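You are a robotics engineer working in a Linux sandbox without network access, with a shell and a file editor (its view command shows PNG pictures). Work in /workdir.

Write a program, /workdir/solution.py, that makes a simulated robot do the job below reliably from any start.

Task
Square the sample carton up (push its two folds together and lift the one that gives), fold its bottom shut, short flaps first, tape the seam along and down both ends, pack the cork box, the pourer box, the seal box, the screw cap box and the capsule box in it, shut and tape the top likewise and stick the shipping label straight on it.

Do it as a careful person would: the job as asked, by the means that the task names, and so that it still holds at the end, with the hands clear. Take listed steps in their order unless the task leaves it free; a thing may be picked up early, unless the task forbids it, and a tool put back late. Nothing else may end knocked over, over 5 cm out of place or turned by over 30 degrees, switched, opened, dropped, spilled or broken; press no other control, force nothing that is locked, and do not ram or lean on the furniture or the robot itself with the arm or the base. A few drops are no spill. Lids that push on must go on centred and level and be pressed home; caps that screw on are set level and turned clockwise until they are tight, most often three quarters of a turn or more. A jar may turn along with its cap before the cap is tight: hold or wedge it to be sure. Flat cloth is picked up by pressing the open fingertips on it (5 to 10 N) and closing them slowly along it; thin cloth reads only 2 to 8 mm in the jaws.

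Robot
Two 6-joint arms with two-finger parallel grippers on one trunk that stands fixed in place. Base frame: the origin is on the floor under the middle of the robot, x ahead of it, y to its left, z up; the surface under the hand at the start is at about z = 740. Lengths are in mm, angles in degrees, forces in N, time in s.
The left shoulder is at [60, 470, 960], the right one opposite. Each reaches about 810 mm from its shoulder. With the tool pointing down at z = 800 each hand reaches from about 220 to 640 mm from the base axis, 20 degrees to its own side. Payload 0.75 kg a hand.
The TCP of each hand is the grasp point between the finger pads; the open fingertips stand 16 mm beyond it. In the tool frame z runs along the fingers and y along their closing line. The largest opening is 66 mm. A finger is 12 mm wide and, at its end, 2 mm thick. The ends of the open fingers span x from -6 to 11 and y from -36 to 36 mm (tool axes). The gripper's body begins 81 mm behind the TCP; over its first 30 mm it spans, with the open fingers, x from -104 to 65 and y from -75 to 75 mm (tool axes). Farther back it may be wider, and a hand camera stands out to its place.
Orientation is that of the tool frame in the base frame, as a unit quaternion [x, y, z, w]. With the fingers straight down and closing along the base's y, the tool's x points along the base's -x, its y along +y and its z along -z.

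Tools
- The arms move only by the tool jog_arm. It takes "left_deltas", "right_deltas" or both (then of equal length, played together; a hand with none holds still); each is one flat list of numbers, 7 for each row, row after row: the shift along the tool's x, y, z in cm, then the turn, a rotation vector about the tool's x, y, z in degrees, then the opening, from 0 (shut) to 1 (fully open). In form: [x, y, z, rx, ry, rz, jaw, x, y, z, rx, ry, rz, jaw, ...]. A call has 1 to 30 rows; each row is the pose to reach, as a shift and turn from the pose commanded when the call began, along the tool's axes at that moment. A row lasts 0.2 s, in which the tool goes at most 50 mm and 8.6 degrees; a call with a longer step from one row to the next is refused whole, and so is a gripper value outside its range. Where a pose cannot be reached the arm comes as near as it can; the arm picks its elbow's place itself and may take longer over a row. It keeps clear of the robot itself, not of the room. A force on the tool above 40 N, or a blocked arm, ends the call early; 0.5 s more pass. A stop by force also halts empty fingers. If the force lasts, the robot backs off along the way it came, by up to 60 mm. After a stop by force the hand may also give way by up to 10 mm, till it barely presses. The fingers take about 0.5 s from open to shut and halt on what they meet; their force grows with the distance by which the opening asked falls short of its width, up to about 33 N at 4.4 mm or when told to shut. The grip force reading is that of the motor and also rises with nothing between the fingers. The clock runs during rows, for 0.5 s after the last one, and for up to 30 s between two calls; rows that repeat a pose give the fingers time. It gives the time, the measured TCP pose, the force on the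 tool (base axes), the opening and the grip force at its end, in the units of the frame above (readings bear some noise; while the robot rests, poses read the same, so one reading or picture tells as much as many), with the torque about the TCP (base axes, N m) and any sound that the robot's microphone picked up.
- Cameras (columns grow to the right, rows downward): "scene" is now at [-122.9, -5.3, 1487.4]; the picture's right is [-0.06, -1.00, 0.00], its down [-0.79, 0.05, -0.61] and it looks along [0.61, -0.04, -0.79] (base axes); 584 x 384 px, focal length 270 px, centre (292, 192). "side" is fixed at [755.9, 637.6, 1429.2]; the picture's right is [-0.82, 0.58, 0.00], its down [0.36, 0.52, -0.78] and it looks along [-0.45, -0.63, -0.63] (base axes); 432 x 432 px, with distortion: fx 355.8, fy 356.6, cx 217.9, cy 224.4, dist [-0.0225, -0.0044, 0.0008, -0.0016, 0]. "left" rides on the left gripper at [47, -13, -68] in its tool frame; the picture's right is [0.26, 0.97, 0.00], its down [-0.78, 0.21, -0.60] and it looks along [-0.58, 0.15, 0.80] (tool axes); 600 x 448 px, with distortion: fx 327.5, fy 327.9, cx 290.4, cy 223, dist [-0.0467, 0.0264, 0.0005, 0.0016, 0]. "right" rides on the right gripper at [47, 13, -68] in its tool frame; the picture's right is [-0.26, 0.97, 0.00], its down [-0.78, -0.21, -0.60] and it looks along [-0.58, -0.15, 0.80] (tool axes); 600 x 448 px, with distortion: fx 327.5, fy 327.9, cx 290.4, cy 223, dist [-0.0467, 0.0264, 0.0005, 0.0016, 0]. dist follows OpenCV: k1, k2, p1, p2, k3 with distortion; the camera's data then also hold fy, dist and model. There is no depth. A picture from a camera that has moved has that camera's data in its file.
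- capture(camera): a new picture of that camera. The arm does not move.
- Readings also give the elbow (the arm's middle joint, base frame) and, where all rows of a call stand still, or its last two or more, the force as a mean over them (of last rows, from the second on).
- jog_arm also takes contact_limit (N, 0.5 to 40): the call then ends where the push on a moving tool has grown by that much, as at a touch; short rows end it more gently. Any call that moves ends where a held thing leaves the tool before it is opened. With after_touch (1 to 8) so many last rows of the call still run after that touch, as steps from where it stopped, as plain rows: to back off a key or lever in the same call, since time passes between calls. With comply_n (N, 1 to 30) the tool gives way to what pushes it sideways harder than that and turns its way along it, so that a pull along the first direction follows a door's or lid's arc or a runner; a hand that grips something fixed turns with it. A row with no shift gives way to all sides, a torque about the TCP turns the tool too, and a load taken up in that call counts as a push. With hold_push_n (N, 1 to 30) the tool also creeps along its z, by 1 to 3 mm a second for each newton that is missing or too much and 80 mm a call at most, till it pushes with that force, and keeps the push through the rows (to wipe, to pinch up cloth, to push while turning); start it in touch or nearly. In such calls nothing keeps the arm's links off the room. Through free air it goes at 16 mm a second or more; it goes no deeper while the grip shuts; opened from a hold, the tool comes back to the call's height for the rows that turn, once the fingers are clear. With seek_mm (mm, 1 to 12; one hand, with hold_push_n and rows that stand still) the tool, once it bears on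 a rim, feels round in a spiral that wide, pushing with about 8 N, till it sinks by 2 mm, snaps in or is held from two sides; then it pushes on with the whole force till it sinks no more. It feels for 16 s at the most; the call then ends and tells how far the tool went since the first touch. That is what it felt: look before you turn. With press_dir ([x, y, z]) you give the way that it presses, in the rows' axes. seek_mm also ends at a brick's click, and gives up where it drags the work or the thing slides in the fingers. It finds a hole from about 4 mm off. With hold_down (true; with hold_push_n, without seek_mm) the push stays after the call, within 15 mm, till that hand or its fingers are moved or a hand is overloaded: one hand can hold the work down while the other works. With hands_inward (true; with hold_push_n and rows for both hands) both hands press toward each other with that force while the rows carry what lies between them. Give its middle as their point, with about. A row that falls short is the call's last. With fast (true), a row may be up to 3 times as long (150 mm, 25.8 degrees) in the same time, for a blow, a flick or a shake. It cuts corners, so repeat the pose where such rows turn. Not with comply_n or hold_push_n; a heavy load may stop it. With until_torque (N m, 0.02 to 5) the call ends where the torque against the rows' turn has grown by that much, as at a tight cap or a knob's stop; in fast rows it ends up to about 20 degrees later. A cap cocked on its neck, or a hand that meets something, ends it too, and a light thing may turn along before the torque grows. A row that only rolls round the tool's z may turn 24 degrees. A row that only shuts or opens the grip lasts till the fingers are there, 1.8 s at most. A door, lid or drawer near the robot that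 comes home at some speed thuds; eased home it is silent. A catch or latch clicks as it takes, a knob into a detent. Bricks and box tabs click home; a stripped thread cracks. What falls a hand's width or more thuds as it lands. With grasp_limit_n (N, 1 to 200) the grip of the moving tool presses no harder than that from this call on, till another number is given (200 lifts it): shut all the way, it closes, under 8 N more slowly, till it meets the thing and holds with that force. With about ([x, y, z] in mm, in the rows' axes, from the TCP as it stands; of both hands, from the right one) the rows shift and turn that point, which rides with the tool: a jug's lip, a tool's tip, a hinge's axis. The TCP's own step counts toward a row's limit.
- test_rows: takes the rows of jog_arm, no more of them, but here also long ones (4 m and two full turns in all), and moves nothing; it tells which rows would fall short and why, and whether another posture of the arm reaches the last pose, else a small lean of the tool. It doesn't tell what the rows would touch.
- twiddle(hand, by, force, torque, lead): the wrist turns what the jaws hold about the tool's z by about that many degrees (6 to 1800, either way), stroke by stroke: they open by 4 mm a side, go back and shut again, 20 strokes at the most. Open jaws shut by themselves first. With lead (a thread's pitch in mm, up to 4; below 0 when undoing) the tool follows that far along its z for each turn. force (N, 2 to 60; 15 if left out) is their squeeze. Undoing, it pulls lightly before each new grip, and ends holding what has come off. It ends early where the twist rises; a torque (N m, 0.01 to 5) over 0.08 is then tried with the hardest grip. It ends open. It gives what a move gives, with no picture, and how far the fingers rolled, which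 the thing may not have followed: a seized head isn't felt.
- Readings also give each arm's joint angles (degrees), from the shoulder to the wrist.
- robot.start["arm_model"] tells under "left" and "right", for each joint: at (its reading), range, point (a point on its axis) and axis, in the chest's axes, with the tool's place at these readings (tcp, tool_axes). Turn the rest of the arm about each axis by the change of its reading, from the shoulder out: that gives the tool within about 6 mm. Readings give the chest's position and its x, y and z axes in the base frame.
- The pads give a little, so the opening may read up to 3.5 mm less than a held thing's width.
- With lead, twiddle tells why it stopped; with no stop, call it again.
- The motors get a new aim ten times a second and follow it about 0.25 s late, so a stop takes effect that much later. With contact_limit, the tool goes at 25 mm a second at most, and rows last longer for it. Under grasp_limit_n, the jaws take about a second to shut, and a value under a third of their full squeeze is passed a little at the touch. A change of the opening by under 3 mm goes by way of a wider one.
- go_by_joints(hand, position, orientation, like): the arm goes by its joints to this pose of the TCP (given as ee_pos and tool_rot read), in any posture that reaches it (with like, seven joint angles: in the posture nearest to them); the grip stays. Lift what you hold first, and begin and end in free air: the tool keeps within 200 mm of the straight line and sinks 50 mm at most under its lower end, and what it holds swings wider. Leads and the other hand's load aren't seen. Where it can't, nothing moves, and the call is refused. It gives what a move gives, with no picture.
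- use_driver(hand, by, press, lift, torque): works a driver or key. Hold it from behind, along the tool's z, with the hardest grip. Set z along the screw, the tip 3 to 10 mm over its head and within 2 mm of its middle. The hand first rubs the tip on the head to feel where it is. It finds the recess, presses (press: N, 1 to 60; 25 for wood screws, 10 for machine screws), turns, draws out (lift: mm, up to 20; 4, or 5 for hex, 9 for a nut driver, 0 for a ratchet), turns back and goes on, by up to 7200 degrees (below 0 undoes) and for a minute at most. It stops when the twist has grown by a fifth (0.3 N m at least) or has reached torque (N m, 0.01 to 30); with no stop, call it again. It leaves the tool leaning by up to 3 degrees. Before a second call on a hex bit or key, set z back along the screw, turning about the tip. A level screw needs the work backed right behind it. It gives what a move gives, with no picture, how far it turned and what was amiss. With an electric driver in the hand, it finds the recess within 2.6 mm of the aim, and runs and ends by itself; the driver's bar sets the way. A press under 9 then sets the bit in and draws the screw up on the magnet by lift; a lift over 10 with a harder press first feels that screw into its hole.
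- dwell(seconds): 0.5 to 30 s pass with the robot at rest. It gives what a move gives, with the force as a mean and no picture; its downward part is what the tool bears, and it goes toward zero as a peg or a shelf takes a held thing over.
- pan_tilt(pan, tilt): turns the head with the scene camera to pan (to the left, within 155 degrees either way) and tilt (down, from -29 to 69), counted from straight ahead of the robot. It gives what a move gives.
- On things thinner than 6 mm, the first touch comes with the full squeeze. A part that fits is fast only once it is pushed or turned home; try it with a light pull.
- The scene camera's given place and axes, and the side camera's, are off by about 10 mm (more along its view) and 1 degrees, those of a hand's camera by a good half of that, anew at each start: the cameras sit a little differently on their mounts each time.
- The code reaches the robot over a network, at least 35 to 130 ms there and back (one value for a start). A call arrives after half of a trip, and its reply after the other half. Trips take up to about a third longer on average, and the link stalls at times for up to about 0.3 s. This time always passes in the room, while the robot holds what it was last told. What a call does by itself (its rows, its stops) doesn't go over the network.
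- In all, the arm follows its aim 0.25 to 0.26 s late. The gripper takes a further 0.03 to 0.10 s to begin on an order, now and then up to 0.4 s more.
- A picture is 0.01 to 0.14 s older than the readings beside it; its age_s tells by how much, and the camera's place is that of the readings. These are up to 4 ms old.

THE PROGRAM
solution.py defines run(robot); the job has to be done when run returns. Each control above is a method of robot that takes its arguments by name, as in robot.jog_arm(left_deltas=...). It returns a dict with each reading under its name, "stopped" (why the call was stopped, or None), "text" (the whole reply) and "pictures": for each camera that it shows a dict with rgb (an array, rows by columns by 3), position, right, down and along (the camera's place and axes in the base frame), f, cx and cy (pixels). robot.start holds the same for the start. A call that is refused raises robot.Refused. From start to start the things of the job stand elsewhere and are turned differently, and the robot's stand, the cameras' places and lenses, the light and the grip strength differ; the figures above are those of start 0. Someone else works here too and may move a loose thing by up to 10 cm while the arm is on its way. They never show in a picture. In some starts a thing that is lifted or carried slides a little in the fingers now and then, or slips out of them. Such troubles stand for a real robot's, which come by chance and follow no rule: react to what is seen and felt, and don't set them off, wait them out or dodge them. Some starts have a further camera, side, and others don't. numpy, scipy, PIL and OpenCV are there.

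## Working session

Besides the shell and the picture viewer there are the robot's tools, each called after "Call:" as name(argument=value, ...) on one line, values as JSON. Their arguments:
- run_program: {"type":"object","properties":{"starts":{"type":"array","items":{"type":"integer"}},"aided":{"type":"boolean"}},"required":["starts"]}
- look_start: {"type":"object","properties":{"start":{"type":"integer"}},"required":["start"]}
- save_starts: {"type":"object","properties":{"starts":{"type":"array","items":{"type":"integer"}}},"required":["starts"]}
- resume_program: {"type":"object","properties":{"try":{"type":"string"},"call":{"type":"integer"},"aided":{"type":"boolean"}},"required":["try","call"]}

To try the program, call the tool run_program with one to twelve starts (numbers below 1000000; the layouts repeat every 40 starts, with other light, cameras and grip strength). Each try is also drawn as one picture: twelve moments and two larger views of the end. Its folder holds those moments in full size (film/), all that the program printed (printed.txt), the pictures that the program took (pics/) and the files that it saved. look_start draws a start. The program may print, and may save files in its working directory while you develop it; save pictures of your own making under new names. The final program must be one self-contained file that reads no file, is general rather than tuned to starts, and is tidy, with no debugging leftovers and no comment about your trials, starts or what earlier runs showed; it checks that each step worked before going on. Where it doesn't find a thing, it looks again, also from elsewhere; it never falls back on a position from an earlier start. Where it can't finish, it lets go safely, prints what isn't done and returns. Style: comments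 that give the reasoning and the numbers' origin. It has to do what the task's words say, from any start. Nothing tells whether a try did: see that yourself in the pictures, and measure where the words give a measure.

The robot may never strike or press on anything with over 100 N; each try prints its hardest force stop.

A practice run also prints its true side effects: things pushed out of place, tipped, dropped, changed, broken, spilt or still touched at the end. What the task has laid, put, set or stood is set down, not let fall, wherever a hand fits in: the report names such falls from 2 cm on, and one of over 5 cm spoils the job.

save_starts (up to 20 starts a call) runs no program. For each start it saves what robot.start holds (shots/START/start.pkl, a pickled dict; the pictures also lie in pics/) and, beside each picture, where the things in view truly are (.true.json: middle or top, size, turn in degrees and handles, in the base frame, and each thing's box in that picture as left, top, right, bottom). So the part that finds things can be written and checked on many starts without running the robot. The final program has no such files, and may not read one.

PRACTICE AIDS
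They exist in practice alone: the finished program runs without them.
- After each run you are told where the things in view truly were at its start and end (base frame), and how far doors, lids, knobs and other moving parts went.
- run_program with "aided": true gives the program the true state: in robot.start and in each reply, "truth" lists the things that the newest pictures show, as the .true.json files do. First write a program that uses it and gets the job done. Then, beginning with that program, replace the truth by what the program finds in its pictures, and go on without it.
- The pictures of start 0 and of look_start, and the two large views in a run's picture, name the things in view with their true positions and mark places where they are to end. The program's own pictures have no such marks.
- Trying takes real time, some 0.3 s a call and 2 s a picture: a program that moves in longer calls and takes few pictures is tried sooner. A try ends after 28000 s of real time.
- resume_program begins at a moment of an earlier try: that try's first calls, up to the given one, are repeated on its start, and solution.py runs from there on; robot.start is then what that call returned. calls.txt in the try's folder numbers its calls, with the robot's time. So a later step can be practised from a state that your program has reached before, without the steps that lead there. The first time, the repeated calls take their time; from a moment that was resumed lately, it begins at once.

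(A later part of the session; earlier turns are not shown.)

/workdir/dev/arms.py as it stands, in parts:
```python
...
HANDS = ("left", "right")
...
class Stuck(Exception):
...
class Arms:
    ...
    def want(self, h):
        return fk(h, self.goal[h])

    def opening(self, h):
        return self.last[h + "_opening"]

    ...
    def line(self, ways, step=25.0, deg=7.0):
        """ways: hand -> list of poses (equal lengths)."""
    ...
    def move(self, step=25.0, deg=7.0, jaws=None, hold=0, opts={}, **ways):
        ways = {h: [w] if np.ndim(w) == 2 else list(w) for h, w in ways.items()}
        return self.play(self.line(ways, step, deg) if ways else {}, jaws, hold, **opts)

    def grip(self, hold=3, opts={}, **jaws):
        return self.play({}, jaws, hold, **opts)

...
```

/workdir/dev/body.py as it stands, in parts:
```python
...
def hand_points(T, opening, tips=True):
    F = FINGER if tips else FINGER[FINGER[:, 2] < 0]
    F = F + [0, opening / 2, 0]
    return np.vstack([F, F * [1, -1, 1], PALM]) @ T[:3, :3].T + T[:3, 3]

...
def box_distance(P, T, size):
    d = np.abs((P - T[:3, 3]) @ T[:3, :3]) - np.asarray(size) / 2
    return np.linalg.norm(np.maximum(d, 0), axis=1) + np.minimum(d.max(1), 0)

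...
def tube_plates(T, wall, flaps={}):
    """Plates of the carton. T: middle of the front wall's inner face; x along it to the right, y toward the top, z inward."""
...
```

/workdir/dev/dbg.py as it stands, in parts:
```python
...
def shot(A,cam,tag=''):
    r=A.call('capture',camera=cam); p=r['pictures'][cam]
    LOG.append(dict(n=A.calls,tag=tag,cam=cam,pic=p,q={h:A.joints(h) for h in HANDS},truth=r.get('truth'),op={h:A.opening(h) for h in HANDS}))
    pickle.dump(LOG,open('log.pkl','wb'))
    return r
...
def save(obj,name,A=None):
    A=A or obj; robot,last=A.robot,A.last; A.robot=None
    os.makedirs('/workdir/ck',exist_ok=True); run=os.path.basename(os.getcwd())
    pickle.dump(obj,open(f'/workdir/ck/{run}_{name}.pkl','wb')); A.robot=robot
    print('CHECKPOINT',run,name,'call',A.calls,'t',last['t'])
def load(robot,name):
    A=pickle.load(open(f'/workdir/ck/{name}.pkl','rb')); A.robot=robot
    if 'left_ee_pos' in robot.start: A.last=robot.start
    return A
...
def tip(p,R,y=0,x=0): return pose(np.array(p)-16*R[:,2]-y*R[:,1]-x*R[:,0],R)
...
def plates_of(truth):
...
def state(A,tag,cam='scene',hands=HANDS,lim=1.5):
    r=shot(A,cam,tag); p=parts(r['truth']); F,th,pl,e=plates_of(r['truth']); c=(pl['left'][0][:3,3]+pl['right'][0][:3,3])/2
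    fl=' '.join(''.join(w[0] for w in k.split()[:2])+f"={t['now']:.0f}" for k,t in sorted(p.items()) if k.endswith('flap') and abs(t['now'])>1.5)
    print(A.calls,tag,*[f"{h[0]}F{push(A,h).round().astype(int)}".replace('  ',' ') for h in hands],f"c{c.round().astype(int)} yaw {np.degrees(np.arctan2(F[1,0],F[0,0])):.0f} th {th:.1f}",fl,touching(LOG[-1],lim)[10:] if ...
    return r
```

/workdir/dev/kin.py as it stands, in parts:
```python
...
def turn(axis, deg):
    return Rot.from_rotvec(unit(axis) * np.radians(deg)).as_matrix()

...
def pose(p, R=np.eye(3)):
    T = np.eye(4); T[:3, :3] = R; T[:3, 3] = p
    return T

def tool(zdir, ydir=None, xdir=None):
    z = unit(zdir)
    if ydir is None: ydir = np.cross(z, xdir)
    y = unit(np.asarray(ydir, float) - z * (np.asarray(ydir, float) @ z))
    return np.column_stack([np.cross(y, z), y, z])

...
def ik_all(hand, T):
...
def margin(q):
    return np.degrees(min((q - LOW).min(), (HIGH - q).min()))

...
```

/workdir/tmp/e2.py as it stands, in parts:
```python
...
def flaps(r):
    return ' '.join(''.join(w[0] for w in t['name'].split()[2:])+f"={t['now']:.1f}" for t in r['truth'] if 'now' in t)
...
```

View /workdir/runs/020_start8/film.png

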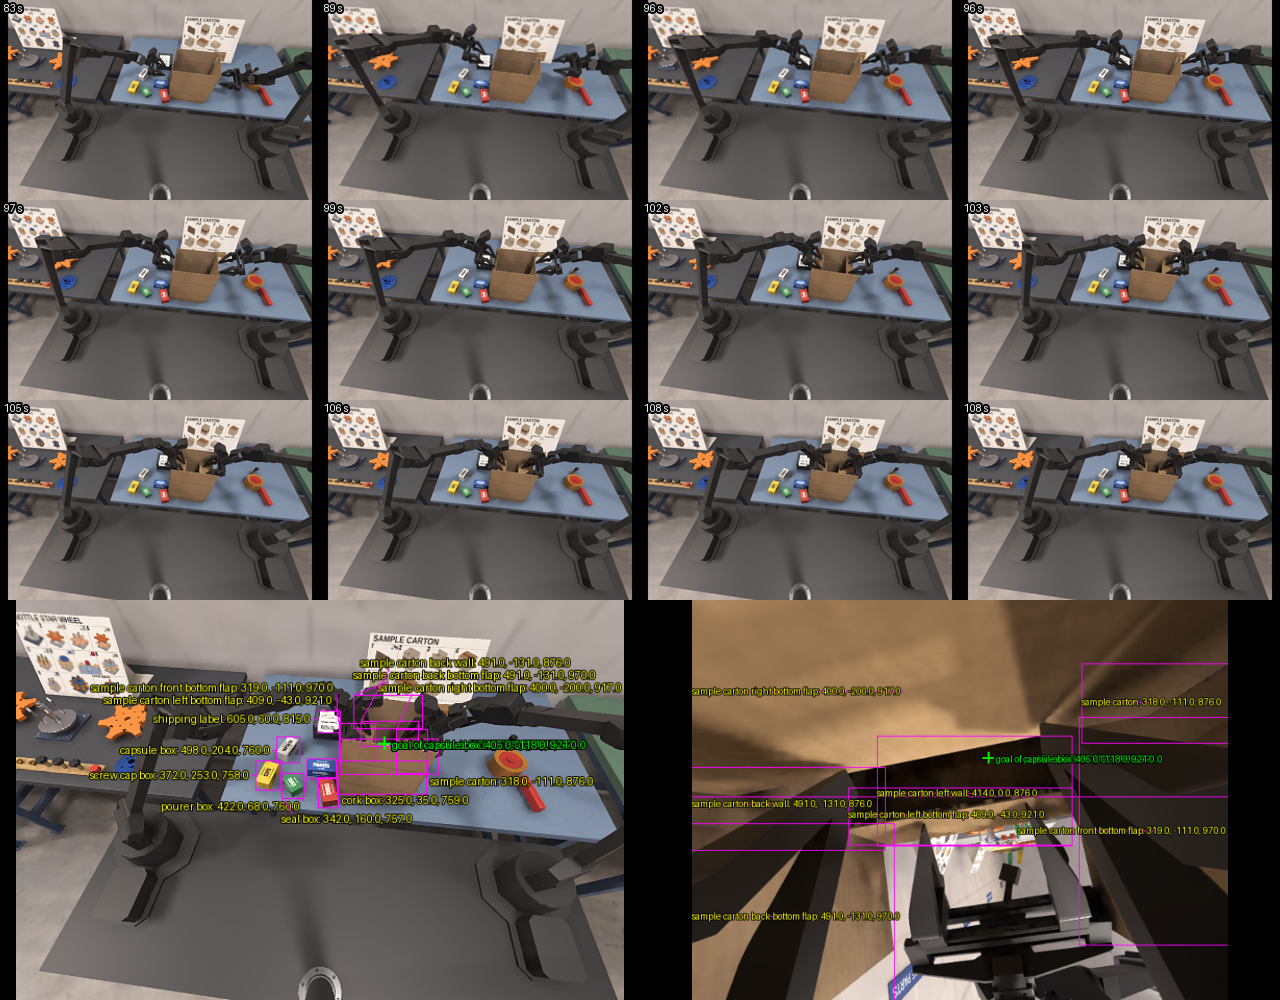

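```bash
cd /workdir; cat runs/020_start8/printed.txt | tail -30; python3 -c "
import json
d=json.load(open('shots/8/pics/000_scene.true.json'))
print(d.keys())
for t in d['things'][17:]: print(t)
"; ls pics | head -100
```

```text
70 pre lF[-2 3 1] rF[0 0 0] c[ 399 -127  876] yaw -93 th 87.0  
72 10 lF[0 2 0] rF[ 0 -3 0] c[ 401 -125  876] yaw -93 th 88.7 lb=6 rb=7 l:left bottom -1 @[-4 35 16]
74 20 lF[-2 7 1] rF[ 0 -4 0] c[ 404 -125  876] yaw -93 th 88.6 lb=14 rb=16 l:left bottom -2 @[-4 33 16]
76 35 lF[0 5 1] rF[-1 -6 2] c[ 404 -125  876] yaw -93 th 89.1 lb=28 rb=31 l:left bottom -2 @[  9 -33  16]
78 50 lF[-2 10 2] rF[-1 -8 1] c[ 408 -119  876] yaw -94 th 89.6 lb=46 rb=42 l:left bottom -1 @[  2 -33  16]
80 65 lF[0 5 1] rF[ 0 -6 1] c[ 408 -119  876] yaw -94 th 89.6 lb=62 rb=60 l:left bottom -1 @[ 9 33 16]
82 80 lF[-2 7 2] rF[-1 -5 2] c[ 406 -119  876] yaw -95 th 89.6 lb=75 rb=77 l:left bottom -2 @[ 9 33 16]
84 90 lF[-2 7 3] rF[ 0 -3 2] c[ 406 -119  876] yaw -94 th 89.5 lb=83 rb=88 l:left bottom -1 @[ 9 35 16]; r:right bottom 1 @[ 9 35 16]
86 100 lF[-1 3 2] rF[-2 -2 3] c[ 405 -121  876] yaw -94 th 87.7 lb=93 rb=98 l:left bottom -1 @[ 9 35 16]; r:right bottom 1 @[ 9 35 16]
CHECKPOINT 020_start8 end call 86 t 107.6
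dict_keys(['time_s', 'things'])
```

```bash
cd /workdir; cat > tmp/e4.py <<'E'
import sys; sys.path.insert(0,'/workdir/dev')
from dbg import *
def shift(T,d): return pose(T[:3,3]+d,T[:3,:3])
class Up:
    def __init__(s,c,yaw): s.R=rz(np.radians(yaw)); s.O=np.array([c[0],c[1],740.])
    def W(s,u,v,z): return s.O+s.R@[u,v,z]
    def short(s,h,phi,r=72,off=0,tl=45,x=9):
        p=np.radians(phi); tl=np.radians(tl); k=1 if h=='left' else -1
        R=s.R@tool([k*np.sin(tl),0,-np.cos(tl)],xdir=[-k,0,-1]); o=3.2+off
        return tip(s.W(k*(-122+r*np.sin(p)-o*np.cos(p)),0,183+r*np.cos(p)+o*np.sin(p)),R,x=x)
    def long(s,h,phi,r=70,off=0,u=12):
        p=np.radians(phi); k=1 if h=='left' else -1; o=3.2+off
        R=s.R@tool([k*.7,k*np.interp(phi,[0,90],[.45,.1]),-.7],xdir=[0,0,-1])
        return tip(s.W(-k*u,k*(-86.5+r*np.sin(p)-o*np.cos(p)),186.5+r*np.cos(p)+o*np.sin(p)),R,x=2.5)
def now(r):
    F,th,pl,e=plates_of(r['truth']); c=(pl['left'][0][:3,3]+pl['right'][0][:3,3])/2
    return Up(c,np.degrees(np.arctan2(F[1,0],F[0,0])))
if __name__=='__main__':
    S=Up((405,-121),-94)
    for h in HANDS:
        for T in (S.short(h,130,tl=15),S.short(h,155,tl=0),S.long(h,0,off=20),S.long(h,45),S.long(h,90)):
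            print(h,[np.degrees(q).round() for q in ik_all(h,T) if margin(q)>0])
E
python3 tmp/e4.py
cat > solution.py <<'E'
import sys; sys.path[:0]=['/workdir/dev','/workdir/tmp']
from e4 import *
def run(robot):
    A=load(robot,'020_start8_end'); A.calls=86
    S=Up((405,-121),-94)
    A.move(left=[S.short('left',40,off=15),shift(S.short('left',40,off=15),[0,120,30])]); state(A,'left off')
    for a,tl in ((110,30),(125,18),(138,8),(150,2),(160,0)):
        s=A.move(right=S.short('right',a,tl=tl),step=6); r=state(A,a,hands=['right'])
        if s: break
    A.move(right=[S.short('right',110,tl=20),S.short('right',50,tl=40,off=15),shift(S.short('right',50,tl=40,off=15),[0,-120,30])]); S=now(state(A,'right off'))
    A.move(left=[S.short('left',40,off=15),S.short('left',70),S.short('left',100,tl=35),S.short('left',115,tl=25)],step=10)
    for a,tl in ((128,18),):
        s=A.move(left=S.short('left',a,tl=tl),step=6); r=state(A,a,hands=['left'])
    A.move(left=[S.short('left',110,tl=20),S.short('left',50,tl=40,off=15),shift(S.short('left',50,tl=40,off=15),[0,120,30])]); S=now(state(A,'left off'))
    save(A,'short')
    A.move(jaws={'left':0,'right':0},**{h:[shift(A.want(h),[0,0,40]),shift(S.long(h,0,off=25),[0,0,60]),S.long(h,0,off=15)] for h in HANDS}); state(A,'pre')
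    for a in (5,12,20,30,45,60,75):
        s=A.move(step=5,**{h:S.long(h,a) for h in HANDS}); state(A,a,lim=0)
        if s: break
    save(A,'end')
E
```

```text
left []
left []
left [array([-70.,  22.,  83.,  15.,  26., -19.]), array([ -70.,   22.,   83., -165.,  -26.,  161.])]
left [array([-59.,  31.,  70., -18.,  34.,  25.]), array([ -59.,   31.,   70.,  162.,  -34., -155.])]
left [array([-53.,  40.,  62., -35.,  42.,  51.]), array([ -53.,   40.,   62.,  145.,  -42., -129.])]
right [array([ 35.,  17., 100.,  14.,  54., -59.]), array([  35.,   17.,  100., -166.,  -54.,  121.])]
right [array([ 38.,  22.,  96.,   0.,  62., -48.])]
right [array([ 19.,  49.,  37.,  50., 100., -93.]), array([  19.,   49.,   37., -130., -100.,   87.])]
right [array([ 23.,  25.,  81.,  49.,  75., -98.]), array([  23.,   25.,   81., -131.,  -75.,   82.])]
right [array([ 26.,  18., 100.,  53.,  55., -97.]), array([  26.,   18.,  100., -127.,  -55.,   83.])]
```

```bash
cd /workdir; cat > solution.py <<'E'
import sys; sys.path[:0]=['/workdir/dev','/workdir/tmp']
from e4 import *
def cross(S,phi,r=72,off=0):
    p=np.radians(phi); R=S.R@tool([0,0,-1],xdir=[1,0,0]); o=3.2+off
    return tip(S.W((-122+r*np.sin(p)-o*np.cos(p)),0,183+r*np.cos(p)+o*np.sin(p)),R,x=9 if phi<90 else -4)
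def run(robot):
    A=load(robot,'020_start8_end'); A.calls=86
    S=Up((405,-121),-94)
    A.move(left=[S.short('left',40,off=15),shift(S.short('left',40,off=15),[0,120,30])]); state(A,'left off')
    for a,tl in ((110,30),(125,18),(138,8),(150,2),(160,0)):
        s=A.move(right=S.short('right',a,tl=tl),step=6); r=state(A,a,hands=['right'])
        if s: break
    A.move(right=[S.short('right',110,tl=10),S.short('right',45,tl=0,off=25)]); S=now(state(A,'right off'))
    A.move(right=[cross(S,40,off=15),cross(S,70),cross(S,90),cross(S,110)],step=10); state(A,110)
    for a in (120,130):
        s=A.move(right=cross(S,a),step=6); r=state(A,a,hands=['right'])
    A.move(right=[cross(S,100),cross(S,45,off=25),shift(cross(S,45,off=25),[0,-120,30])]); S=now(state(A,'left off'))
    save(A,'short')
    A.move(jaws={'left':0,'right':0},**{h:[shift(A.want(h),[0,0,40]),shift(S.long(h,0,off=25),[0,0,60]),S.long(h,0,off=15)] for h in HANDS}); state(A,'pre')
    for a in (5,12,20,30,45,60,75):
        s=A.move(step=5,**{h:S.long(h,a) for h in HANDS}); state(A,a,lim=0)
        if s: break
    save(A,'end')
E
```

```text
(no output)
```

Call:
resume_program(try="020_start8", call=86, aided=true)

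```text
start 8: the program crashed; ended at 131 s after 22 calls; force stops 0; side effects: none; picture: runs/021_start8/film.png
truly, at the start (base frame, mm): sample carton middle [445.0, -165.0, 742.0], turned -90.0 degrees; cork box middle [326.0, 32.0, 759.0], turned -162.0 degrees; sample carton inside top [400.0, -165.0, 828.0], turned -90.0 degrees; pourer box middle [420.0, 50.0, 760.0], turned -93.0 degrees; seal box middle [342.0, 160.0, 757.0], turned -141.0 degrees; screw cap box middle [372.0, 253.0, 758.0], turned -11.0 degrees; capsule box middle [498.0, 204.0, 760.0], turned -21.0 degrees; shipping label middle [605.0, 60.0, 815.0], turned -90.0 degrees; sample carton left bottom flap middle [355.0, -130.0, 749.0], turned to 0.0 degrees (shut 90.0, open 0.0); sample carton front bottom flap middle [351.0, -165.0, 742.0], turned to 0.0 degrees (shut 90.0, open 0.0); sample carton left wall middle [445.0, -130.0, 749.0], turned to 2.0 degrees (shut 90.0, open 0.0); sample carton left top flap middle [535.0, -130.0, 749.0], turned to 0.0 degrees (shut 90.0, open 0.0); sample carton back bottom flap middle [351.0, -335.0, 752.0], turned to 0.0 degrees (shut 90.0, open 0.0); sample carton front top flap middle [539.0, -165.0, 742.0], turned to 0.0 degrees (shut 90.0, open 0.0); sample carton back wall middle [445.0, -335.0, 752.0], turned to 178.0 degrees (shut 90.0, open 0.0); sample carton right bottom flap middle [355.0, -370.0, 745.0], turned to -0.0 degrees (shut 90.0, open 0.0)
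truly, at the end (base frame, mm): sample carton middle [313.0, -157.0, 876.0], turned -91.0 degrees; cork box middle [324.0, 36.0, 759.0], turned -164.0 degrees; sample carton inside top [400.0, -158.0, 921.0], turned -91.0 degrees; pourer box middle [422.0, 68.0, 760.0], turned -90.0 degrees; seal box middle [342.0, 160.0, 757.0], turned -141.0 degrees; screw cap box middle [372.0, 253.0, 758.0], turned -11.0 degrees; capsule box middle [498.0, 204.0, 760.0], turned -21.0 degrees; shipping label middle [605.0, 60.0, 815.0], turned -90.0 degrees; sample carton back bottom flap middle [487.0, -165.0, 970.0], turned to 0.0 degrees (shut 90.0, open 0.0); sample carton front bottom flap middle [313.0, -157.0, 970.0], turned to -0.4 degrees (shut 90.0, open 0.0); sample carton right bottom flap middle [401.0, -241.0, 935.0], turned to 74.6 degrees (shut 90.0, open 0.0); sample carton left bottom flap middle [399.0, -82.0, 922.0], turned to 91.8 degrees (shut 90.0, open 0.0); sample carton back wall middle [487.0, -165.0, 876.0], turned to 92.3 degrees (shut 90.0, open 0.0); sample carton right wall middle [399.0, -283.0, 876.0], turned to 87.7 degrees (shut 90.0, open 0.0); sample carton left wall middle [402.0, -39.0, 876.0], turned to 87.7 degrees (shut 90.0, open 0.0); sample carton back top flap middle [486.0, -165.0, 783.0], turned to 1.5 degrees (shut 90.0, open 0.0)
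truly, parts that move: sample carton left bottom flap turns from 90 (shut) to 0 (open) degrees: 0 at the start, 0 to 135.1 on the way, 91.8 at the end; sample carton front bottom flap turns from 90 (shut) to 0 (open) degrees: 0 at the start, -0.4 to 0.9 on the way, -0.4 at the end; sample carton left wall turns from 90 (shut) to 0 (open) degrees: 2 at the start, 2 to 89.6 on the way, 87.7 at the end; sample carton left top flap turns from 90 (shut) to 0 (open) degrees: 0 at the start, 0 to 0.1 on the way, 0.1 at the end; sample carton back bottom flap turns from 90 (shut) to 0 (open) degrees: 0 at the start, 0 to 0 on the way, 0 at the end; sample carton front top flap turns from 90 (shut) to 0 (open) degrees: 0 at the start, 0 to 2.6 on the way, 0.3 at the end; sample carton back wall turns from 90 (shut) to 0 (open) degrees: 178 at the start, 90.4 to 178 on the way, 92.3 at the end; sample carton right bottom flap turns from 90 (shut) to 0 (open) degrees: -0 at the start, -0 to 137.4 on the way, 74.6 at the end
88 left off lF[-3 3 0] rF[-1 -1 2] c[ 403 -121  876] yaw -94 th 87.7 ft=3 lb=47 rb=98 r:right bottom 1 @[ 9 35 16]
90 110 rF[0 1 1] c[ 404 -121  876] yaw -94 th 87.6 lb=47 rb=108 r:right bottom -0 @[ 9 35 16]
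92 125 rF[-3 -2 3] c[ 400 -140  876] yaw -93 th 87.5 lb=47 rb=114 r:right bottom -1 @[11 37 10]
94 138 rF[-2 -1 2] c[ 400 -146  876] yaw -92 th 87.4 lb=47 rb=121 r:right bottom -0 @[ 11 -37  10]
96 150 rF[-1 -1 2] c[ 400 -150  876] yaw -92 th 87.2 rb=127 r:right bottom -0 @[12 40  3]
98 160 rF[-2 0 2] c[ 399 -150  880] yaw -92 th 87.4 rb=137 r:right bottom -1 @[12 40  3]
100 right off lF[-3 4 1] rF[-2 -2 0] c[ 399 -155  876] yaw -92 th 87.7 lb=45 rb=75 
102 110 lF[-4 5 1] rF[-2 0 3] c[ 397 -169  876] yaw -91 th 87.8 lb=113 rb=75 r:left bottom 1 @[-4 35 16]
104 120 rF[-1 -1 2] c[ 397 -169  876] yaw -91 th 87.8 lb=125 rb=75 r:left bottom -0 @[ -4 -35  16]
106 130 rF[1 1 1] c[ 399 -166  876] yaw -90 th 87.7 bt=2 lb=135 rb=75 r:left bottom -1 @[-4 35 16]
108 left off lF[-4 5 1] rF[ 2 1 -1] c[ 400 -161  876] yaw -91 th 87.7 lb=92 rb=75 
CHECKPOINT 021_start8 short call 108 t 130.9
Traceback (most recent call last):
  File "solution.py", line 19, in run
    A.move(jaws={'left':0,'right':0},**{h:[shift(A.want(h),[0,0,40]),shift(S.long(h,0,off=25),[0,0,60]),S.long(h,0,off=15)] for h in HANDS}); state(A,'pre')
    ~~~~~~^^^^^^^^^^^^^^^^^^^^^^^^^^^^^^^^^^^^^^^^^^^^^^^^^^^^^^^^^^^^^^^^^^^^^^^^^^^^^^^^^^^^^^^^^^^^^^^^^^^^^^^^^^^^^^^^^^^^^^^^^^^^^^^^^^
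  File "/workdir/dev/arms.py", line 126, in move
    return self.play(self.line(ways, step, deg) if ways else {}, jaws, hold, **opts)
                     ~~~~~~~~~^^^^^^^^^^^^^^^^^
  File "/workdir/dev/arms.py", line 118, in line
    raise Stuck(f"the {h} hand cannot reach {T[:3, 3].round()} {np.degrees(q[h]).round()}")
arms.Stuck: the right hand cannot reach [ 521. -183. 1069.] [ 18.  48.  25.  48. 111. -84.]
```

```bash
cd /workdir; cat > solution.py <<'E'
import sys; sys.path[:0]=['/workdir/dev','/workdir/tmp']
from e4 import *
def run(robot):
    A=load(robot,'021_start8_short'); A.calls=108
    S=now(state(A,'start'))
    A.move(jaws={'left':0,'right':0},**{h:[shift(A.want(h),[0,0,20]),shift(S.long(h,0,off=20,u=130),[0,0,0]),S.long(h,0,off=15)] for h in HANDS}); state(A,'pre')
    for a in (5,12,20,30,45,60,75):
        s=A.move(step=5,**{h:S.long(h,a) for h in HANDS}); state(A,a,lim=0)
        if s: break
    save(A,'end')
E
```

```text
(no output)
```

Call:
resume_program(try="021_start8", call=108, aided=true)

```text
start 8: the program ran to its end; ended at 145 s after 17 calls; force stops 0; side effects: sample carton front bottom is still touched; picture: runs/022_start8/film.png
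truly, at the start (base frame, mm): sample carton middle [445.0, -165.0, 742.0], turned -90.0 degrees; cork box middle [326.0, 32.0, 759.0], turned -162.0 degrees; sample carton inside top [400.0, -165.0, 828.0], turned -90.0 degrees; pourer box middle [420.0, 50.0, 760.0], turned -93.0 degrees; seal box middle [342.0, 160.0, 757.0], turned -141.0 degrees; screw cap box middle [372.0, 253.0, 758.0], turned -11.0 degrees; capsule box middle [498.0, 204.0, 760.0], turned -21.0 degrees; shipping label middle [605.0, 60.0, 815.0], turned -90.0 degrees; sample carton left bottom flap middle [355.0, -130.0, 749.0], turned to 0.0 degrees (shut 90.0, open 0.0); sample carton front bottom flap middle [351.0, -165.0, 742.0], turned to 0.0 degrees (shut 90.0, open 0.0); sample carton left wall middle [445.0, -130.0, 749.0], turned to 2.0 degrees (shut 90.0, open 0.0); sample carton left top flap middle [535.0, -130.0, 749.0], turned to 0.0 degrees (shut 90.0, open 0.0); sample carton back bottom flap middle [351.0, -335.0, 752.0], turned to 0.0 degrees (shut 90.0, open 0.0); sample carton front top flap middle [539.0, -165.0, 742.0], turned to 0.0 degrees (shut 90.0, open 0.0); sample carton back wall middle [445.0, -335.0, 752.0], turned to 178.0 degrees (shut 90.0, open 0.0); sample carton right bottom flap middle [355.0, -370.0, 745.0], turned to -0.0 degrees (shut 90.0, open 0.0)
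truly, at the end (base frame, mm): sample carton middle [386.0, -101.0, 876.0], turned -87.0 degrees; cork box middle [310.0, 67.0, 759.0], turned -172.0 degrees; sample carton inside top [473.0, -96.0, 921.0], turned -87.0 degrees; pourer box middle [418.0, 86.0, 760.0], turned -94.0 degrees; seal box middle [342.0, 160.0, 757.0], turned -141.0 degrees; screw cap box middle [372.0, 253.0, 758.0], turned -11.0 degrees; capsule box middle [498.0, 204.0, 760.0], turned -21.0 degrees; shipping label middle [605.0, 60.0, 815.0], turned -90.0 degrees; sample carton front bottom flap middle [388.0, -101.0, 970.0], turned to 2.5 degrees (shut 90.0, open 0.0); sample carton right bottom flap middle [479.0, -178.0, 935.0], turned to 74.4 degrees (shut 90.0, open 0.0); sample carton right wall middle [480.0, -220.0, 876.0], turned to 88.4 degrees (shut 90.0, open 0.0); sample carton left bottom flap middle [467.0, -18.0, 937.0], turned to 71.3 degrees (shut 90.0, open 0.0); sample carton back bottom flap middle [561.0, -95.0, 970.0], turned to -0.8 degrees (shut 90.0, open 0.0); sample carton back wall middle [560.0, -95.0, 876.0], turned to 91.6 degrees (shut 90.0, open 0.0); sample carton right top flap middle [480.0, -219.0, 787.0], turned to 0.6 degrees (shut 90.0, open 0.0); sample carton front top flap middle [387.0, -101.0, 783.0], turned to 0.3 degrees (shut 90.0, open 0.0)
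truly, parts that move: sample carton left bottom flap turns from 90 (shut) to 0 (open) degrees: 0 at the start, 0 to 135.1 on the way, 71.3 at the end; sample carton front bottom flap turns from 90 (shut) to 0 (open) degrees: 0 at the start, -0.4 to 8.1 on the way, 2.5 at the end; sample carton left wall turns from 90 (shut) to 0 (open) degrees: 2 at the start, 2 to 87.8 on the way, 87.7 at the end; sample carton left top flap turns from 90 (shut) to 0 (open) degrees: 0 at the start, 0 to 0 on the way, 0 at the end; sample carton back bottom flap turns from 90 (shut) to 0 (open) degrees: 0 at the start, -0.8 to 0 on the way, -0.8 at the end; sample carton front top flap turns from 90 (shut) to 0 (open) degrees: 0 at the start, 0 to 2.6 on the way, 0.3 at the end; sample carton back wall turns from 90 (shut) to 0 (open) degrees: 178 at the start, 89.8 to 178 on the way, 91.6 at the end; sample carton right bottom flap turns from 90 (shut) to 0 (open) degrees: -0 at the start, -0 to 137.4 on the way, 74.4 at the end
109 start lF[-4 5 1] rF[ 2 1 -1] c[ 400 -161  876] yaw -91 th 87.7 lb=92 rb=75 
111 pre lF[-2 5 1] rF[-3 -6 3] c[412 -85 892] yaw -92 th 87.6 lb=71 rb=75 
113 5 lF[-1 2 1] rF[ 4 3 -1] c[411 -85 892] yaw -92 th 87.5 lb=71 rb=75 
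115 12 lF[-1 3 0] rF[ 2 1 -1] c[411 -85 892] yaw -92 th 87.5 lb=71 rb=75 
117 20 lF[-1 3 1] rF[-2 -1 0] c[411 -85 892] yaw -92 th 87.5 lb=71 rb=75 
119 30 lF[-1 0 1] rF[0 0 0] c[412 -88 890] yaw -90 th 87.5 lb=71 rb=74 
121 45 lF[-2 1 2] rF[1 0 0] c[421 -90 889] yaw -89 th 88.7 fb=3 lb=71 rb=74 
123 60 lF[-5 5 3] rF[-1 -1 0] c[428 -92 886] yaw -89 th 90.2 fb=8 lb=71 rb=74 
125 75 lF[-5 7 3] rF[ 2 1 -1] c[473 -98 876] yaw -87 th 88.4 fb=2 lb=71 rb=74 
CHECKPOINT 022_start8 end call 125 t 145.0
```

```bash
cd /workdir; cat >> dev/dbg.py <<'E'
def check(A,r,paths,jaws={},lim=0):
    """print the least clearance of planned paths to the carton"""
    F,th,pl,e=plates_of(r['truth'])
    for h,qs in paths.items():
        best=min((box_distance(hand_points(fk(h,q),66*jaws.get(h,A.jaw[h])),*b).min(),k,i) for i,q in enumerate(qs) for k,b in pl.items())
        if best[0]<lim: raise Stuck(f'{h} hits {best} of {len(qs)}')
def safe(A,r,jaws={},step=25,lim=0,**ways):
    ways={h:[w] if np.ndim(w)==2 else list(w) for h,w in ways.items()}
    check(A,r,A.line(ways,8,3),jaws,lim); return A.move(step=step,jaws=jaws,**ways)
E
cat > solution.py <<'E'
import sys; sys.path[:0]=['/workdir/dev','/workdir/tmp']
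from e4 import *
def run(robot):
    A=load(robot,'021_start8_short'); A.calls=108
    r=state(A,'start'); S=now(r)
    A.move(right=shift(A.want('right'),[0,-130,20]),left=shift(A.want('left'),[0,0,0]),jaws={'left':0,'right':0})
    safe(A,r,**{h:[S.long(h,0,off=20,u=170),S.long(h,0,off=15)] for h in HANDS}); state(A,'pre')
    for a in (5,12,20,30,45,60,75):
        s=A.move(step=5,**{h:S.long(h,a) for h in HANDS}); state(A,a,lim=0)
        if s: break
    save(A,'end')
E
```

```text
(no output)
```

Call:
resume_program(try="021_start8", call=108, aided=true)

```text
start 8: the program ran to its end; ended at 147 s after 18 calls; force stops 1, the hardest at 40 N; side effects: sample carton back bottom is still touched; sample carton front bottom is still touched; picture: runs/023_start8/film.png
truly, at the start (base frame, mm): sample carton middle [445.0, -165.0, 742.0], turned -90.0 degrees; cork box middle [326.0, 32.0, 759.0], turned -162.0 degrees; sample carton inside top [400.0, -165.0, 828.0], turned -90.0 degrees; pourer box middle [420.0, 50.0, 760.0], turned -93.0 degrees; seal box middle [342.0, 160.0, 757.0], turned -141.0 degrees; screw cap box middle [372.0, 253.0, 758.0], turned -11.0 degrees; capsule box middle [498.0, 204.0, 760.0], turned -21.0 degrees; shipping label middle [605.0, 60.0, 815.0], turned -90.0 degrees; sample carton left bottom flap middle [355.0, -130.0, 749.0], turned to 0.0 degrees (shut 90.0, open 0.0); sample carton front bottom flap middle [351.0, -165.0, 742.0], turned to 0.0 degrees (shut 90.0, open 0.0); sample carton left wall middle [445.0, -130.0, 749.0], turned to 2.0 degrees (shut 90.0, open 0.0); sample carton left top flap middle [535.0, -130.0, 749.0], turned to 0.0 degrees (shut 90.0, open 0.0); sample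 carton back bottom flap middle [351.0, -335.0, 752.0], turned to 0.0 degrees (shut 90.0, open 0.0); sample carton front top flap middle [539.0, -165.0, 742.0], turned to 0.0 degrees (shut 90.0, open 0.0); sample carton back wall middle [445.0, -335.0, 752.0], turned to 178.0 degrees (shut 90.0, open 0.0); sample carton right bottom flap middle [355.0, -370.0, 745.0], turned to -0.0 degrees (shut 90.0, open 0.0)
truly, at the end (base frame, mm): sample carton middle [291.0, -179.0, 876.0], turned -95.0 degrees; cork box middle [324.0, 36.0, 759.0], turned -164.0 degrees; sample carton inside top [377.0, -185.0, 922.0], turned -95.0 degrees; pourer box middle [422.0, 68.0, 760.0], turned -90.0 degrees; seal box middle [342.0, 160.0, 757.0], turned -141.0 degrees; screw cap box middle [372.0, 253.0, 758.0], turned -11.0 degrees; capsule box middle [498.0, 204.0, 760.0], turned -21.0 degrees; shipping label middle [605.0, 60.0, 815.0], turned -90.0 degrees; sample carton front bottom flap middle [296.0, -179.0, 969.0], turned to 7.7 degrees (shut 90.0, open 0.0); sample carton back bottom flap middle [458.0, -192.0, 972.0], turned to 7.5 degrees (shut 90.0, open 0.0); sample carton right bottom flap middle [371.0, -265.0, 935.0], turned to 74.7 degrees (shut 90.0, open 0.0); sample carton back wall middle [465.0, -192.0, 879.0], turned to 90.0 degrees (shut 90.0, open 0.0); sample carton left bottom flap middle [383.0, -105.0, 937.0], turned to 72.1 degrees (shut 90.0, open 0.0); sample carton right wall middle [369.0, -307.0, 877.0], turned to 90.0 degrees (shut 90.0, open 0.0); sample carton left wall middle [388.0, -64.0, 877.0], turned to 90.0 degrees (shut 90.0, open 0.0); sample carton front top flap middle [298.0, -179.0, 782.0], turned to 6.6 degrees (shut 90.0, open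 0.0)
truly, parts that move: sample carton left bottom flap turns from 90 (shut) to 0 (open) degrees: 0 at the start, 0 to 91.8 on the way, 72.1 at the end; sample carton front bottom flap turns from 90 (shut) to 0 (open) degrees: 0 at the start, -0.4 to 8.5 on the way, 7.7 at the end; sample carton left wall turns from 90 (shut) to 0 (open) degrees: 2 at the start, 2 to 90.1 on the way, 90 at the end; sample carton left top flap turns from 90 (shut) to 0 (open) degrees: 0 at the start, 0 to 0 on the way, 0 at the end; sample carton back bottom flap turns from 90 (shut) to 0 (open) degrees: 0 at the start, 0 to 8.2 on the way, 7.5 at the end; sample carton front top flap turns from 90 (shut) to 0 (open) degrees: 0 at the start, 0 to 8.3 on the way, 6.6 at the end; sample carton back wall turns from 90 (shut) to 0 (open) degrees: 178 at the start, 89.9 to 178 on the way, 90 at the end; sample carton right bottom flap turns from 90 (shut) to 0 (open) degrees: -0 at the start, -0 to 74.7 on the way, 74.7 at the end
109 start lF[-4 5 1] rF[ 2 1 -1] c[ 400 -161  876] yaw -91 th 87.7 lb=92 rb=75 
112 pre lF[-2 5 1] rF[1 2 0] c[ 400 -161  876] yaw -91 th 87.7 lb=92 rb=75 
114 5 lF[ 0 -3 0] rF[ 4 1 -1] c[ 397 -162  876] yaw -91 th 88.2 bb=2 lb=71 rb=75 
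116 12 lF[-3 1 1] rF[3 0 0] c[ 395 -165  876] yaw -92 th 88.9 bb=5 fb=4 lb=71 rb=75 
118 20 lF[-6 4 1] rF[ 4 -1 0] c[ 392 -167  876] yaw -92 th 89.7 bb=8 fb=7 lb=71 rb=75 
120 30 lF[-9 2 2] rF[ 3 -5 2] c[ 386 -171  876] yaw -92 th 89.7 bb=8 fb=7 lb=71 rb=75 
122 45 lF[-16  7  4] rF[ 4 -10  6] c[ 380 -180  876] yaw -91 th 89.9 bb=8 bt=-2 fb=8 lb=72 rb=75 
124 60 lF[-18  6  6] rF[ 3 -17 11] c[ 376 -183  876] yaw -94 th 90.1 bb=8 fb=8 ft=8 lb=72 rb=75 
call 125 stopped in row 4 (right hand): the force on the tool passed its limit at 40 N (the readings are from after the stop); the commanded pose is now the measured one []
126 75 lF[0 0 0] rF[0 0 0] c[ 378 -185  877] yaw -95 th 90.0 bb=8 fb=8 ft=7 lb=72 rb=75 
CHECKPOINT 023_start8 end call 126 t 147.2
```

```bash
cd /workdir
cat > tmp/e5.py <<'E'
from e4 import *
K={'left':1,'right':-1}
def strad(S,h,phi,r,off=0,pitch=30,side=-1,dv=0):
    """inner finger on the short flap, jaws astride the long flap on `side` (-1 near)"""
    p=np.radians(phi); k=K[h]; t=np.radians(pitch); o=3.2+off
    R=S.R@tool([k*np.cos(t),0,-np.sin(t)],xdir=[-k,0,-1])
    return tip(S.W(k*(-122+r*np.sin(p)-o*np.cos(p)),side*88+dv,183+r*np.cos(p)+o*np.sin(p)),R,x=np.interp(phi,[20,50],[-4,9]))
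def about(S,T,deg,side=-1):
    c=S.W(0,side*86.5,186.5); return pose(c,turn(S.R[:,0],side*deg))@pose(-c)@T
if __name__=='__main__':
    S=Up((398,-126),-93); Fi=pose(S.W(0,-85,136),S.R@rx(np.radians(-90)))
    def rep(tag,h,T,fl,op):
        pl=tube_plates(Fi,90,fl); P=hand_points(T,op,False); d={k:box_distance(P,*b).min() for k,b in pl.items()}; k=sorted(d,key=d.get)[:3]
        print(tag,h,[(a,round(d[a])) for a in k],[np.degrees(q).round() for q in ik_all(h,T) if margin(q)>0 and abs(q[3])<2.5])
    for h in HANDS:
        for a,r in ((0,72),(45,66),(92,52)): rep(a,h,strad(S,h,a,r),{'left bottom':a,'right bottom':a},66)
        for b in (30,45,60): rep(b,h,about(S,strad(S,h,92,52),b),{'left bottom':93,'right bottom':93,'front bottom':b},3)
    h='right'
    for b in (0,30,60): rep(b,h,about(S,strad(S,h,85,52,side=1),b,1),{'left bottom':88,'right bottom':88,'back bottom':b},3)
E
cd tmp; python3 e5.py
```

```text
0 left [('left bottom', 17), ('front bottom', 38), ('left', 73)] [array([-46.,  12., 106., -76.,  41.,  99.]), array([-46.,  12., 106., 104., -41., -81.])]
45 left [('left bottom', 20), ('front bottom', 30), ('left', 56)] [array([-51.,  19.,  98., -76.,  36.,  96.]), array([-51.,  19.,  98., 104., -36., -84.])]
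92 left [('left bottom', 5), ('front bottom', 11), ('left', 15)] [array([-52.,  25.,  99., -85.,  35., 107.]), array([-52.,  25.,  99.,  95., -35., -73.])]
30 left [('front bottom', -1), ('left bottom', -1), ('left', 2)] [array([-47.,  33.,  88., -79.,  54.,  77.]), array([ -47.,   33.,   88.,  101.,  -54., -103.])]
45 left [('front bottom', -1), ('left', -1), ('left bottom', -1)] [array([-45.,  37.,  84., -81.,  63.,  66.]), array([ -45.,   37.,   84.,   99.,  -63., -114.])]
60 left [('left bottom', -1), ('left', -1), ('front bottom', -1)] [array([-44.,  42.,  80., -85.,  71.,  56.]), array([ -44.,   42.,   80.,   95.,  -71., -124.])]
0 right [('right bottom', 17), ('front bottom', 38), ('right', 73)] [array([   9.,  -14.,  137.,   69.,   65., -116.]), array([   9.,  -14.,  137., -111.,  -65.,   64.])]
45 right [('right bottom', 20), ('front bottom', 30), ('right', 56)] [array([  20.,   -9.,  136.,   76.,   55., -116.]), array([  20.,   -9.,  136., -104.,  -55.,   64.])]
92 right [('right bottom', 5), ('front bottom', 11), ('right', 15)] [array([  22.,   -1.,  139.,   85.,   52., -129.]), array([ 22.,  -1., 139., -95., -52.,  51.])]
30 right [('front bottom', -1), ('right bottom', -1), ('right', 2)] [array([  18.,    9.,  129.,   75.,   68., -100.]), array([  18.,    9.,  129., -105.,  -68.,   80.])]
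45 right [('front bottom', -1), ('right', -1), ('right bottom', -1)] [array([ 16.,  15., 124.,  74.,  76., -89.]), array([  16.,   15.,  124., -106.,  -76.,   91.])]
60 right [('right bottom', -1), ('right', -1), ('front bottom', -1)] [array([ 15.,  21., 121.,  75.,  84., -78.]), array([  15.,   21.,  121., -105.,  -84.,  102.])]
0 right [('back bottom', -1), ('right bottom', 9), ('back', 10)] [array([  12.,   23.,  101.,   71.,   62., -115.]), array([  12.,   23.,  101., -109.,  -62.,   65.])]
30 right [('back bottom', -1), ('right bottom', 3), ('right', 8)] [array([  14.,   16.,  116.,   91.,   49., -158.]), array([ 14.,  16., 116., -89., -49.,  22.])]
60 right [('right', -1), ('right bottom', -1), ('back bottom', -1)] [array([ 17.,  17., 127., 122.,  52., 148.]), array([ 17.,  17., 127., -58., -52., -32.])]
```

```bash
cd /workdir; cat > solution.py <<'E'
import sys; sys.path[:0]=['/workdir/dev','/workdir/tmp']
from e5 import *
def run(robot):
    A=load(robot,'020_start8_end'); A.calls=86
    S=Up((405,-121),-94)
    A.move(right=[S.short('right',90,r=72),strad(S,'right',98,56,dv=88)],step=6,deg=3,jaws={'right':[1,1,.9,.8,.6,.4,.2,0]},hold=3); S=now(state(A,'right low'))
    A.move(left=[S.short('left',60),S.short('left',40,off=12),shift(strad(S,'left',0,60,off=25,pitch=38,dv=88),[0,0,0])],step=12); S=now(state(A,'left off'))
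    A.move(left=[strad(S,'left',0,60,off=25,pitch=38),strad(S,'left',40,60,off=3,pitch=38)],step=12); state(A,'astride')
    A.move(left=[strad(S,'left',a,r,pitch=38) for a,r in ((60,56),(80,50),(100,46))],step=6); S=now(state(A,'down'))
    T=strad(S,'left',100,46,pitch=38)
    A.move(left=T,jaws={'left':[.8,.6,.4,.2,0]},hold=7); state(A,f'grip'); print(A.opening('left'))
    save(A,'grip')
    for b in (10,20,32,44,52):
        s=A.move(left=about(S,T,b),deg=4); state(A,b,lim=0.1)
        if s: break
    print(A.opening('left'))
    shot(A,'side')
    save(A,'end')
E
```

```text
(no output)
```

Call:
resume_program(try="020_start8", call=86, aided=true)

```text
start 8: the program ran to its end; ended at 131 s after 21 calls; force stops 0; side effects: sample carton is still touched; sample carton left bottom is still touched; sample carton right bottom is still touched; sample carton front bottom is still touched; picture: runs/024_start8/film.png
truly, at the start (base frame, mm): sample carton middle [445.0, -165.0, 742.0], turned -90.0 degrees; cork box middle [326.0, 32.0, 759.0], turned -162.0 degrees; sample carton inside top [400.0, -165.0, 828.0], turned -90.0 degrees; pourer box middle [420.0, 50.0, 760.0], turned -93.0 degrees; seal box middle [342.0, 160.0, 757.0], turned -141.0 degrees; screw cap box middle [372.0, 253.0, 758.0], turned -11.0 degrees; capsule box middle [498.0, 204.0, 760.0], turned -21.0 degrees; shipping label middle [605.0, 60.0, 815.0], turned -90.0 degrees; sample carton left bottom flap middle [355.0, -130.0, 749.0], turned to 0.0 degrees (shut 90.0, open 0.0); sample carton front bottom flap middle [351.0, -165.0, 742.0], turned to 0.0 degrees (shut 90.0, open 0.0); sample carton left wall middle [445.0, -130.0, 749.0], turned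 to 2.0 degrees (shut 90.0, open 0.0); sample carton left top flap middle [535.0, -130.0, 749.0], turned to 0.0 degrees (shut 90.0, open 0.0); sample carton back bottom flap middle [351.0, -335.0, 752.0], turned to 0.0 degrees (shut 90.0, open 0.0); sample carton front top flap middle [539.0, -165.0, 742.0], turned to 0.0 degrees (shut 90.0, open 0.0); sample carton back wall middle [445.0, -335.0, 752.0], turned to 178.0 degrees (shut 90.0, open 0.0); sample carton right bottom flap middle [355.0, -370.0, 745.0], turned to -0.0 degrees (shut 90.0, open 0.0)
truly, at the end (base frame, mm): sample carton middle [315.0, -108.0, 881.0], turned -94.0 degrees; cork box middle [323.0, 38.0, 759.0], turned -164.0 degrees; sample carton inside top [402.0, -114.0, 924.0], turned -94.0 degrees; pourer box middle [422.0, 68.0, 760.0], turned -90.0 degrees; seal box middle [342.0, 160.0, 757.0], turned -141.0 degrees; screw cap box middle [372.0, 253.0, 758.0], turned -11.0 degrees; capsule box middle [498.0, 204.0, 760.0], turned -21.0 degrees; shipping label middle [605.0, 60.0, 815.0], turned -90.0 degrees; sample carton right bottom flap middle [397.0, -196.0, 919.0], turned to 101.3 degrees (shut 90.0, open 0.0); sample carton right wall middle [392.0, -239.0, 882.0], turned to 88.1 degrees (shut 90.0, open 0.0); sample carton left bottom flap middle [407.0, -38.0, 926.0], turned to 89.1 degrees (shut 90.0, open 0.0); sample carton front bottom flap middle [346.0, -109.0, 962.0], turned to 43.6 degrees (shut 90.0, open 0.0); sample carton left wall middle [411.0, 4.0, 877.0], turned to 88.1 degrees (shut 90.0, open 0.0); sample carton back bottom flap middle [489.0, -125.0, 972.0], turned to 0.0 degrees (shut 90.0, open 0.0); sample carton back wall middle [488.0, -127.0, 878.0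], turned to 91.9 degrees (shut 90.0, open 0.0); sample carton right top flap middle [391.0, -240.0, 792.0], turned to -0.0 degrees (shut 90.0, open 0.0)
truly, parts that move: sample carton left bottom flap turns from 90 (shut) to 0 (open) degrees: 0 at the start, 0 to 93.3 on the way, 89.1 at the end; sample carton front bottom flap turns from 90 (shut) to 0 (open) degrees: 0 at the start, -0.1 to 43.6 on the way, 43.6 at the end; sample carton left wall turns from 90 (shut) to 0 (open) degrees: 2 at the start, 2 to 88.1 on the way, 88.1 at the end; sample carton left top flap turns from 90 (shut) to 0 (open) degrees: 0 at the start, 0 to 0 on the way, 0 at the end; sample carton back bottom flap turns from 90 (shut) to 0 (open) degrees: 0 at the start, 0 to 0 on the way, 0 at the end; sample carton front top flap turns from 90 (shut) to 0 (open) degrees: 0 at the start, 0 to 0 on the way, 0 at the end; sample carton back wall turns from 90 (shut) to 0 (open) degrees: 178 at the start, 91.9 to 178 on the way, 91.9 at the end; sample carton right bottom flap turns from 90 (shut) to 0 (open) degrees: -0 at the start, -0 to 101.3 on the way, 101.3 at the end
88 right low lF[0 2 1] rF[-1 0 2] c[ 406 -121  876] yaw -94 th 87.8 lb=93 rb=95 l:left bottom -0 @[ 9 35 16]; r:right bottom 0 @[ 9  2 16]
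90 left off lF[ 0 -1 0] rF[-1 0 2] c[ 406 -121  876] yaw -94 th 87.8 lb=52 rb=96 r:right bottom 0 @[ 9  2 16]
92 astride lF[-2 3 1] rF[-1 0 2] c[ 406 -121  876] yaw -94 th 87.8 lb=52 rb=96 r:right bottom 1 @[ 9  2 16]
94 down lF[0 0 1] rF[-1 0 1] c[ 406 -121  876] yaw -94 th 87.8 lb=87 rb=96 l:left bottom -1 @[11 33 10]; r:right bottom 0 @[ 9  2 16]
96 grip lF[0 0 1] rF[-1 0 1] c[ 404 -121  876] yaw -94 th 87.7 lb=89 rb=96 l:front -1 @[ 9 -1 16]; l:front bottom -1 @[-25  -1 -57]; l:left bottom -1 @[11  1 10]; r:right bottom 0 @[ 9  2 16]
2.8
CHECKPOINT 024_start8 grip call 96 t 124.3
98 10 lF[-1 2 2] rF[-1 0 1] c[ 403 -120  876] yaw -94 th 87.7 fb=6 lb=89 rb=96 l:front -1 @[ 9 -1 16]; l:front bottom -1 @[ 2 -1 16]; l:left bottom -2 @[11  6 10]
100 20 lF[ 1 -1 1] rF[-1 0 1] c[ 403 -120  876] yaw -94 th 87.7 fb=13 lb=89 rb=96 l:front -1 @[ 9 -2 16]; l:front bottom -1 @[ 3 -2 16]; l:left bottom -1 @[11  6 10]
102 32 lF[0 1 2] rF[-1 -1 1] c[ 401 -120  876] yaw -94 th 87.8 fb=24 lb=89 rb=97 l:front -1 @[ 9 -2 16]; l:front bottom -1 @[11 -2 10]; l:left bottom -1 @[12  9  3]
104 44 lF[-1 3 2] rF[-1 -1 1] c[ 401 -120  876] yaw -94 th 87.8 fb=36 lb=90 rb=97 l:front bottom -1 @[11 -2 10]; l:left bottom -1 @[ 20  21 -25]
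106 52 lF[0 4 4] rF[-1 -1 1] c[ 402 -117  879] yaw -94 th 88.1 fb=44 lb=89 rb=101 l:front bottom -1 @[ 9 -2 16]; l:left -1 @[ 22  24 -35]; l:left bottom -1 @[ 9  2 16]; r:right bottom 0 @[ 9  2 16]
3.1
CHECKPOINT 024_start8 end call 107 t 131.1
```

```bash
cd /workdir; cat >> tmp/e5.py <<'E'
def press(S,phi,r=62,u=-60,pitch=50,off=0):
    """left hand open, near finger on the near long flap"""
    p=np.radians(phi); t=np.radians(pitch); o=3.2+off
    R=S.R@tool([np.cos(t),0,-np.sin(t)],xdir=[-1,0,-1])
    return tip(S.W(u,-86.5+r*np.sin(p)-o*np.cos(p)+33,186.5+r*np.cos(p)+o*np.sin(p)),R,x=9)
E
cat > solution.py <<'E'
import sys; sys.path[:0]=['/workdir/dev','/workdir/tmp']
from e5 import *
def run(robot):
    A=load(robot,'024_start8_end'); A.calls=107
    S=Up((404,-121),-94); T=strad(S,'left',100,46,pitch=38)
    A.move(left=about(S,T,45),deg=4)
    A.move(right=[strad(S,'right',80,56,dv=110,off=10),shift(strad(S,'right',80,56,dv=110,off=10),[0,-120,40])],step=15); r=state(A,'right off'); S2=now(r)
    safe(A,r,right=[S2.long('right',0,off=20,u=170),S2.long('right',0,off=12,u=20)])
    for a in (8,20,35,50,65,80,92,100):
        s=A.move(step=6,right=S2.long('right',a,u=20)); r=state(A,a,lim=0)
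        if s: break
    S=now(r)
    A.move(right=shift(S.long('right',90,r=55,u=50),[0,0,-14]),step=6); state(A,'pin')
    save(A,'pin')
    A.grip(left=.25); state(A,'open')
    W=A.want('left'); A.move(left=shift(W,-90*W[:3,2]),step=12); r=state(A,'out'); S=now(r)
    A.move(left=[shift(press(S,15,r=72,off=15),[0,110,30])],jaws={'left':1}); A.move(left=press(S,15,r=72,off=10))
    for a,rr in ((35,70),(55,64),(75,58),(92,54)):
        s=A.move(step=6,left=press(S,a,rr)); r=state(A,a,lim=0)
    S=now(r); A.move(left=shift(press(S,90,53.5),[0,0,-14]),step=6); state(A,'hold')
    A.move(right=[shift(A.want('right'),[0,0,50]),shift(A.want('right'),[0,-150,90])]); state(A,'free'); shot(A,'side')
    save(A,'end')
E
```

```text
(no output)
```

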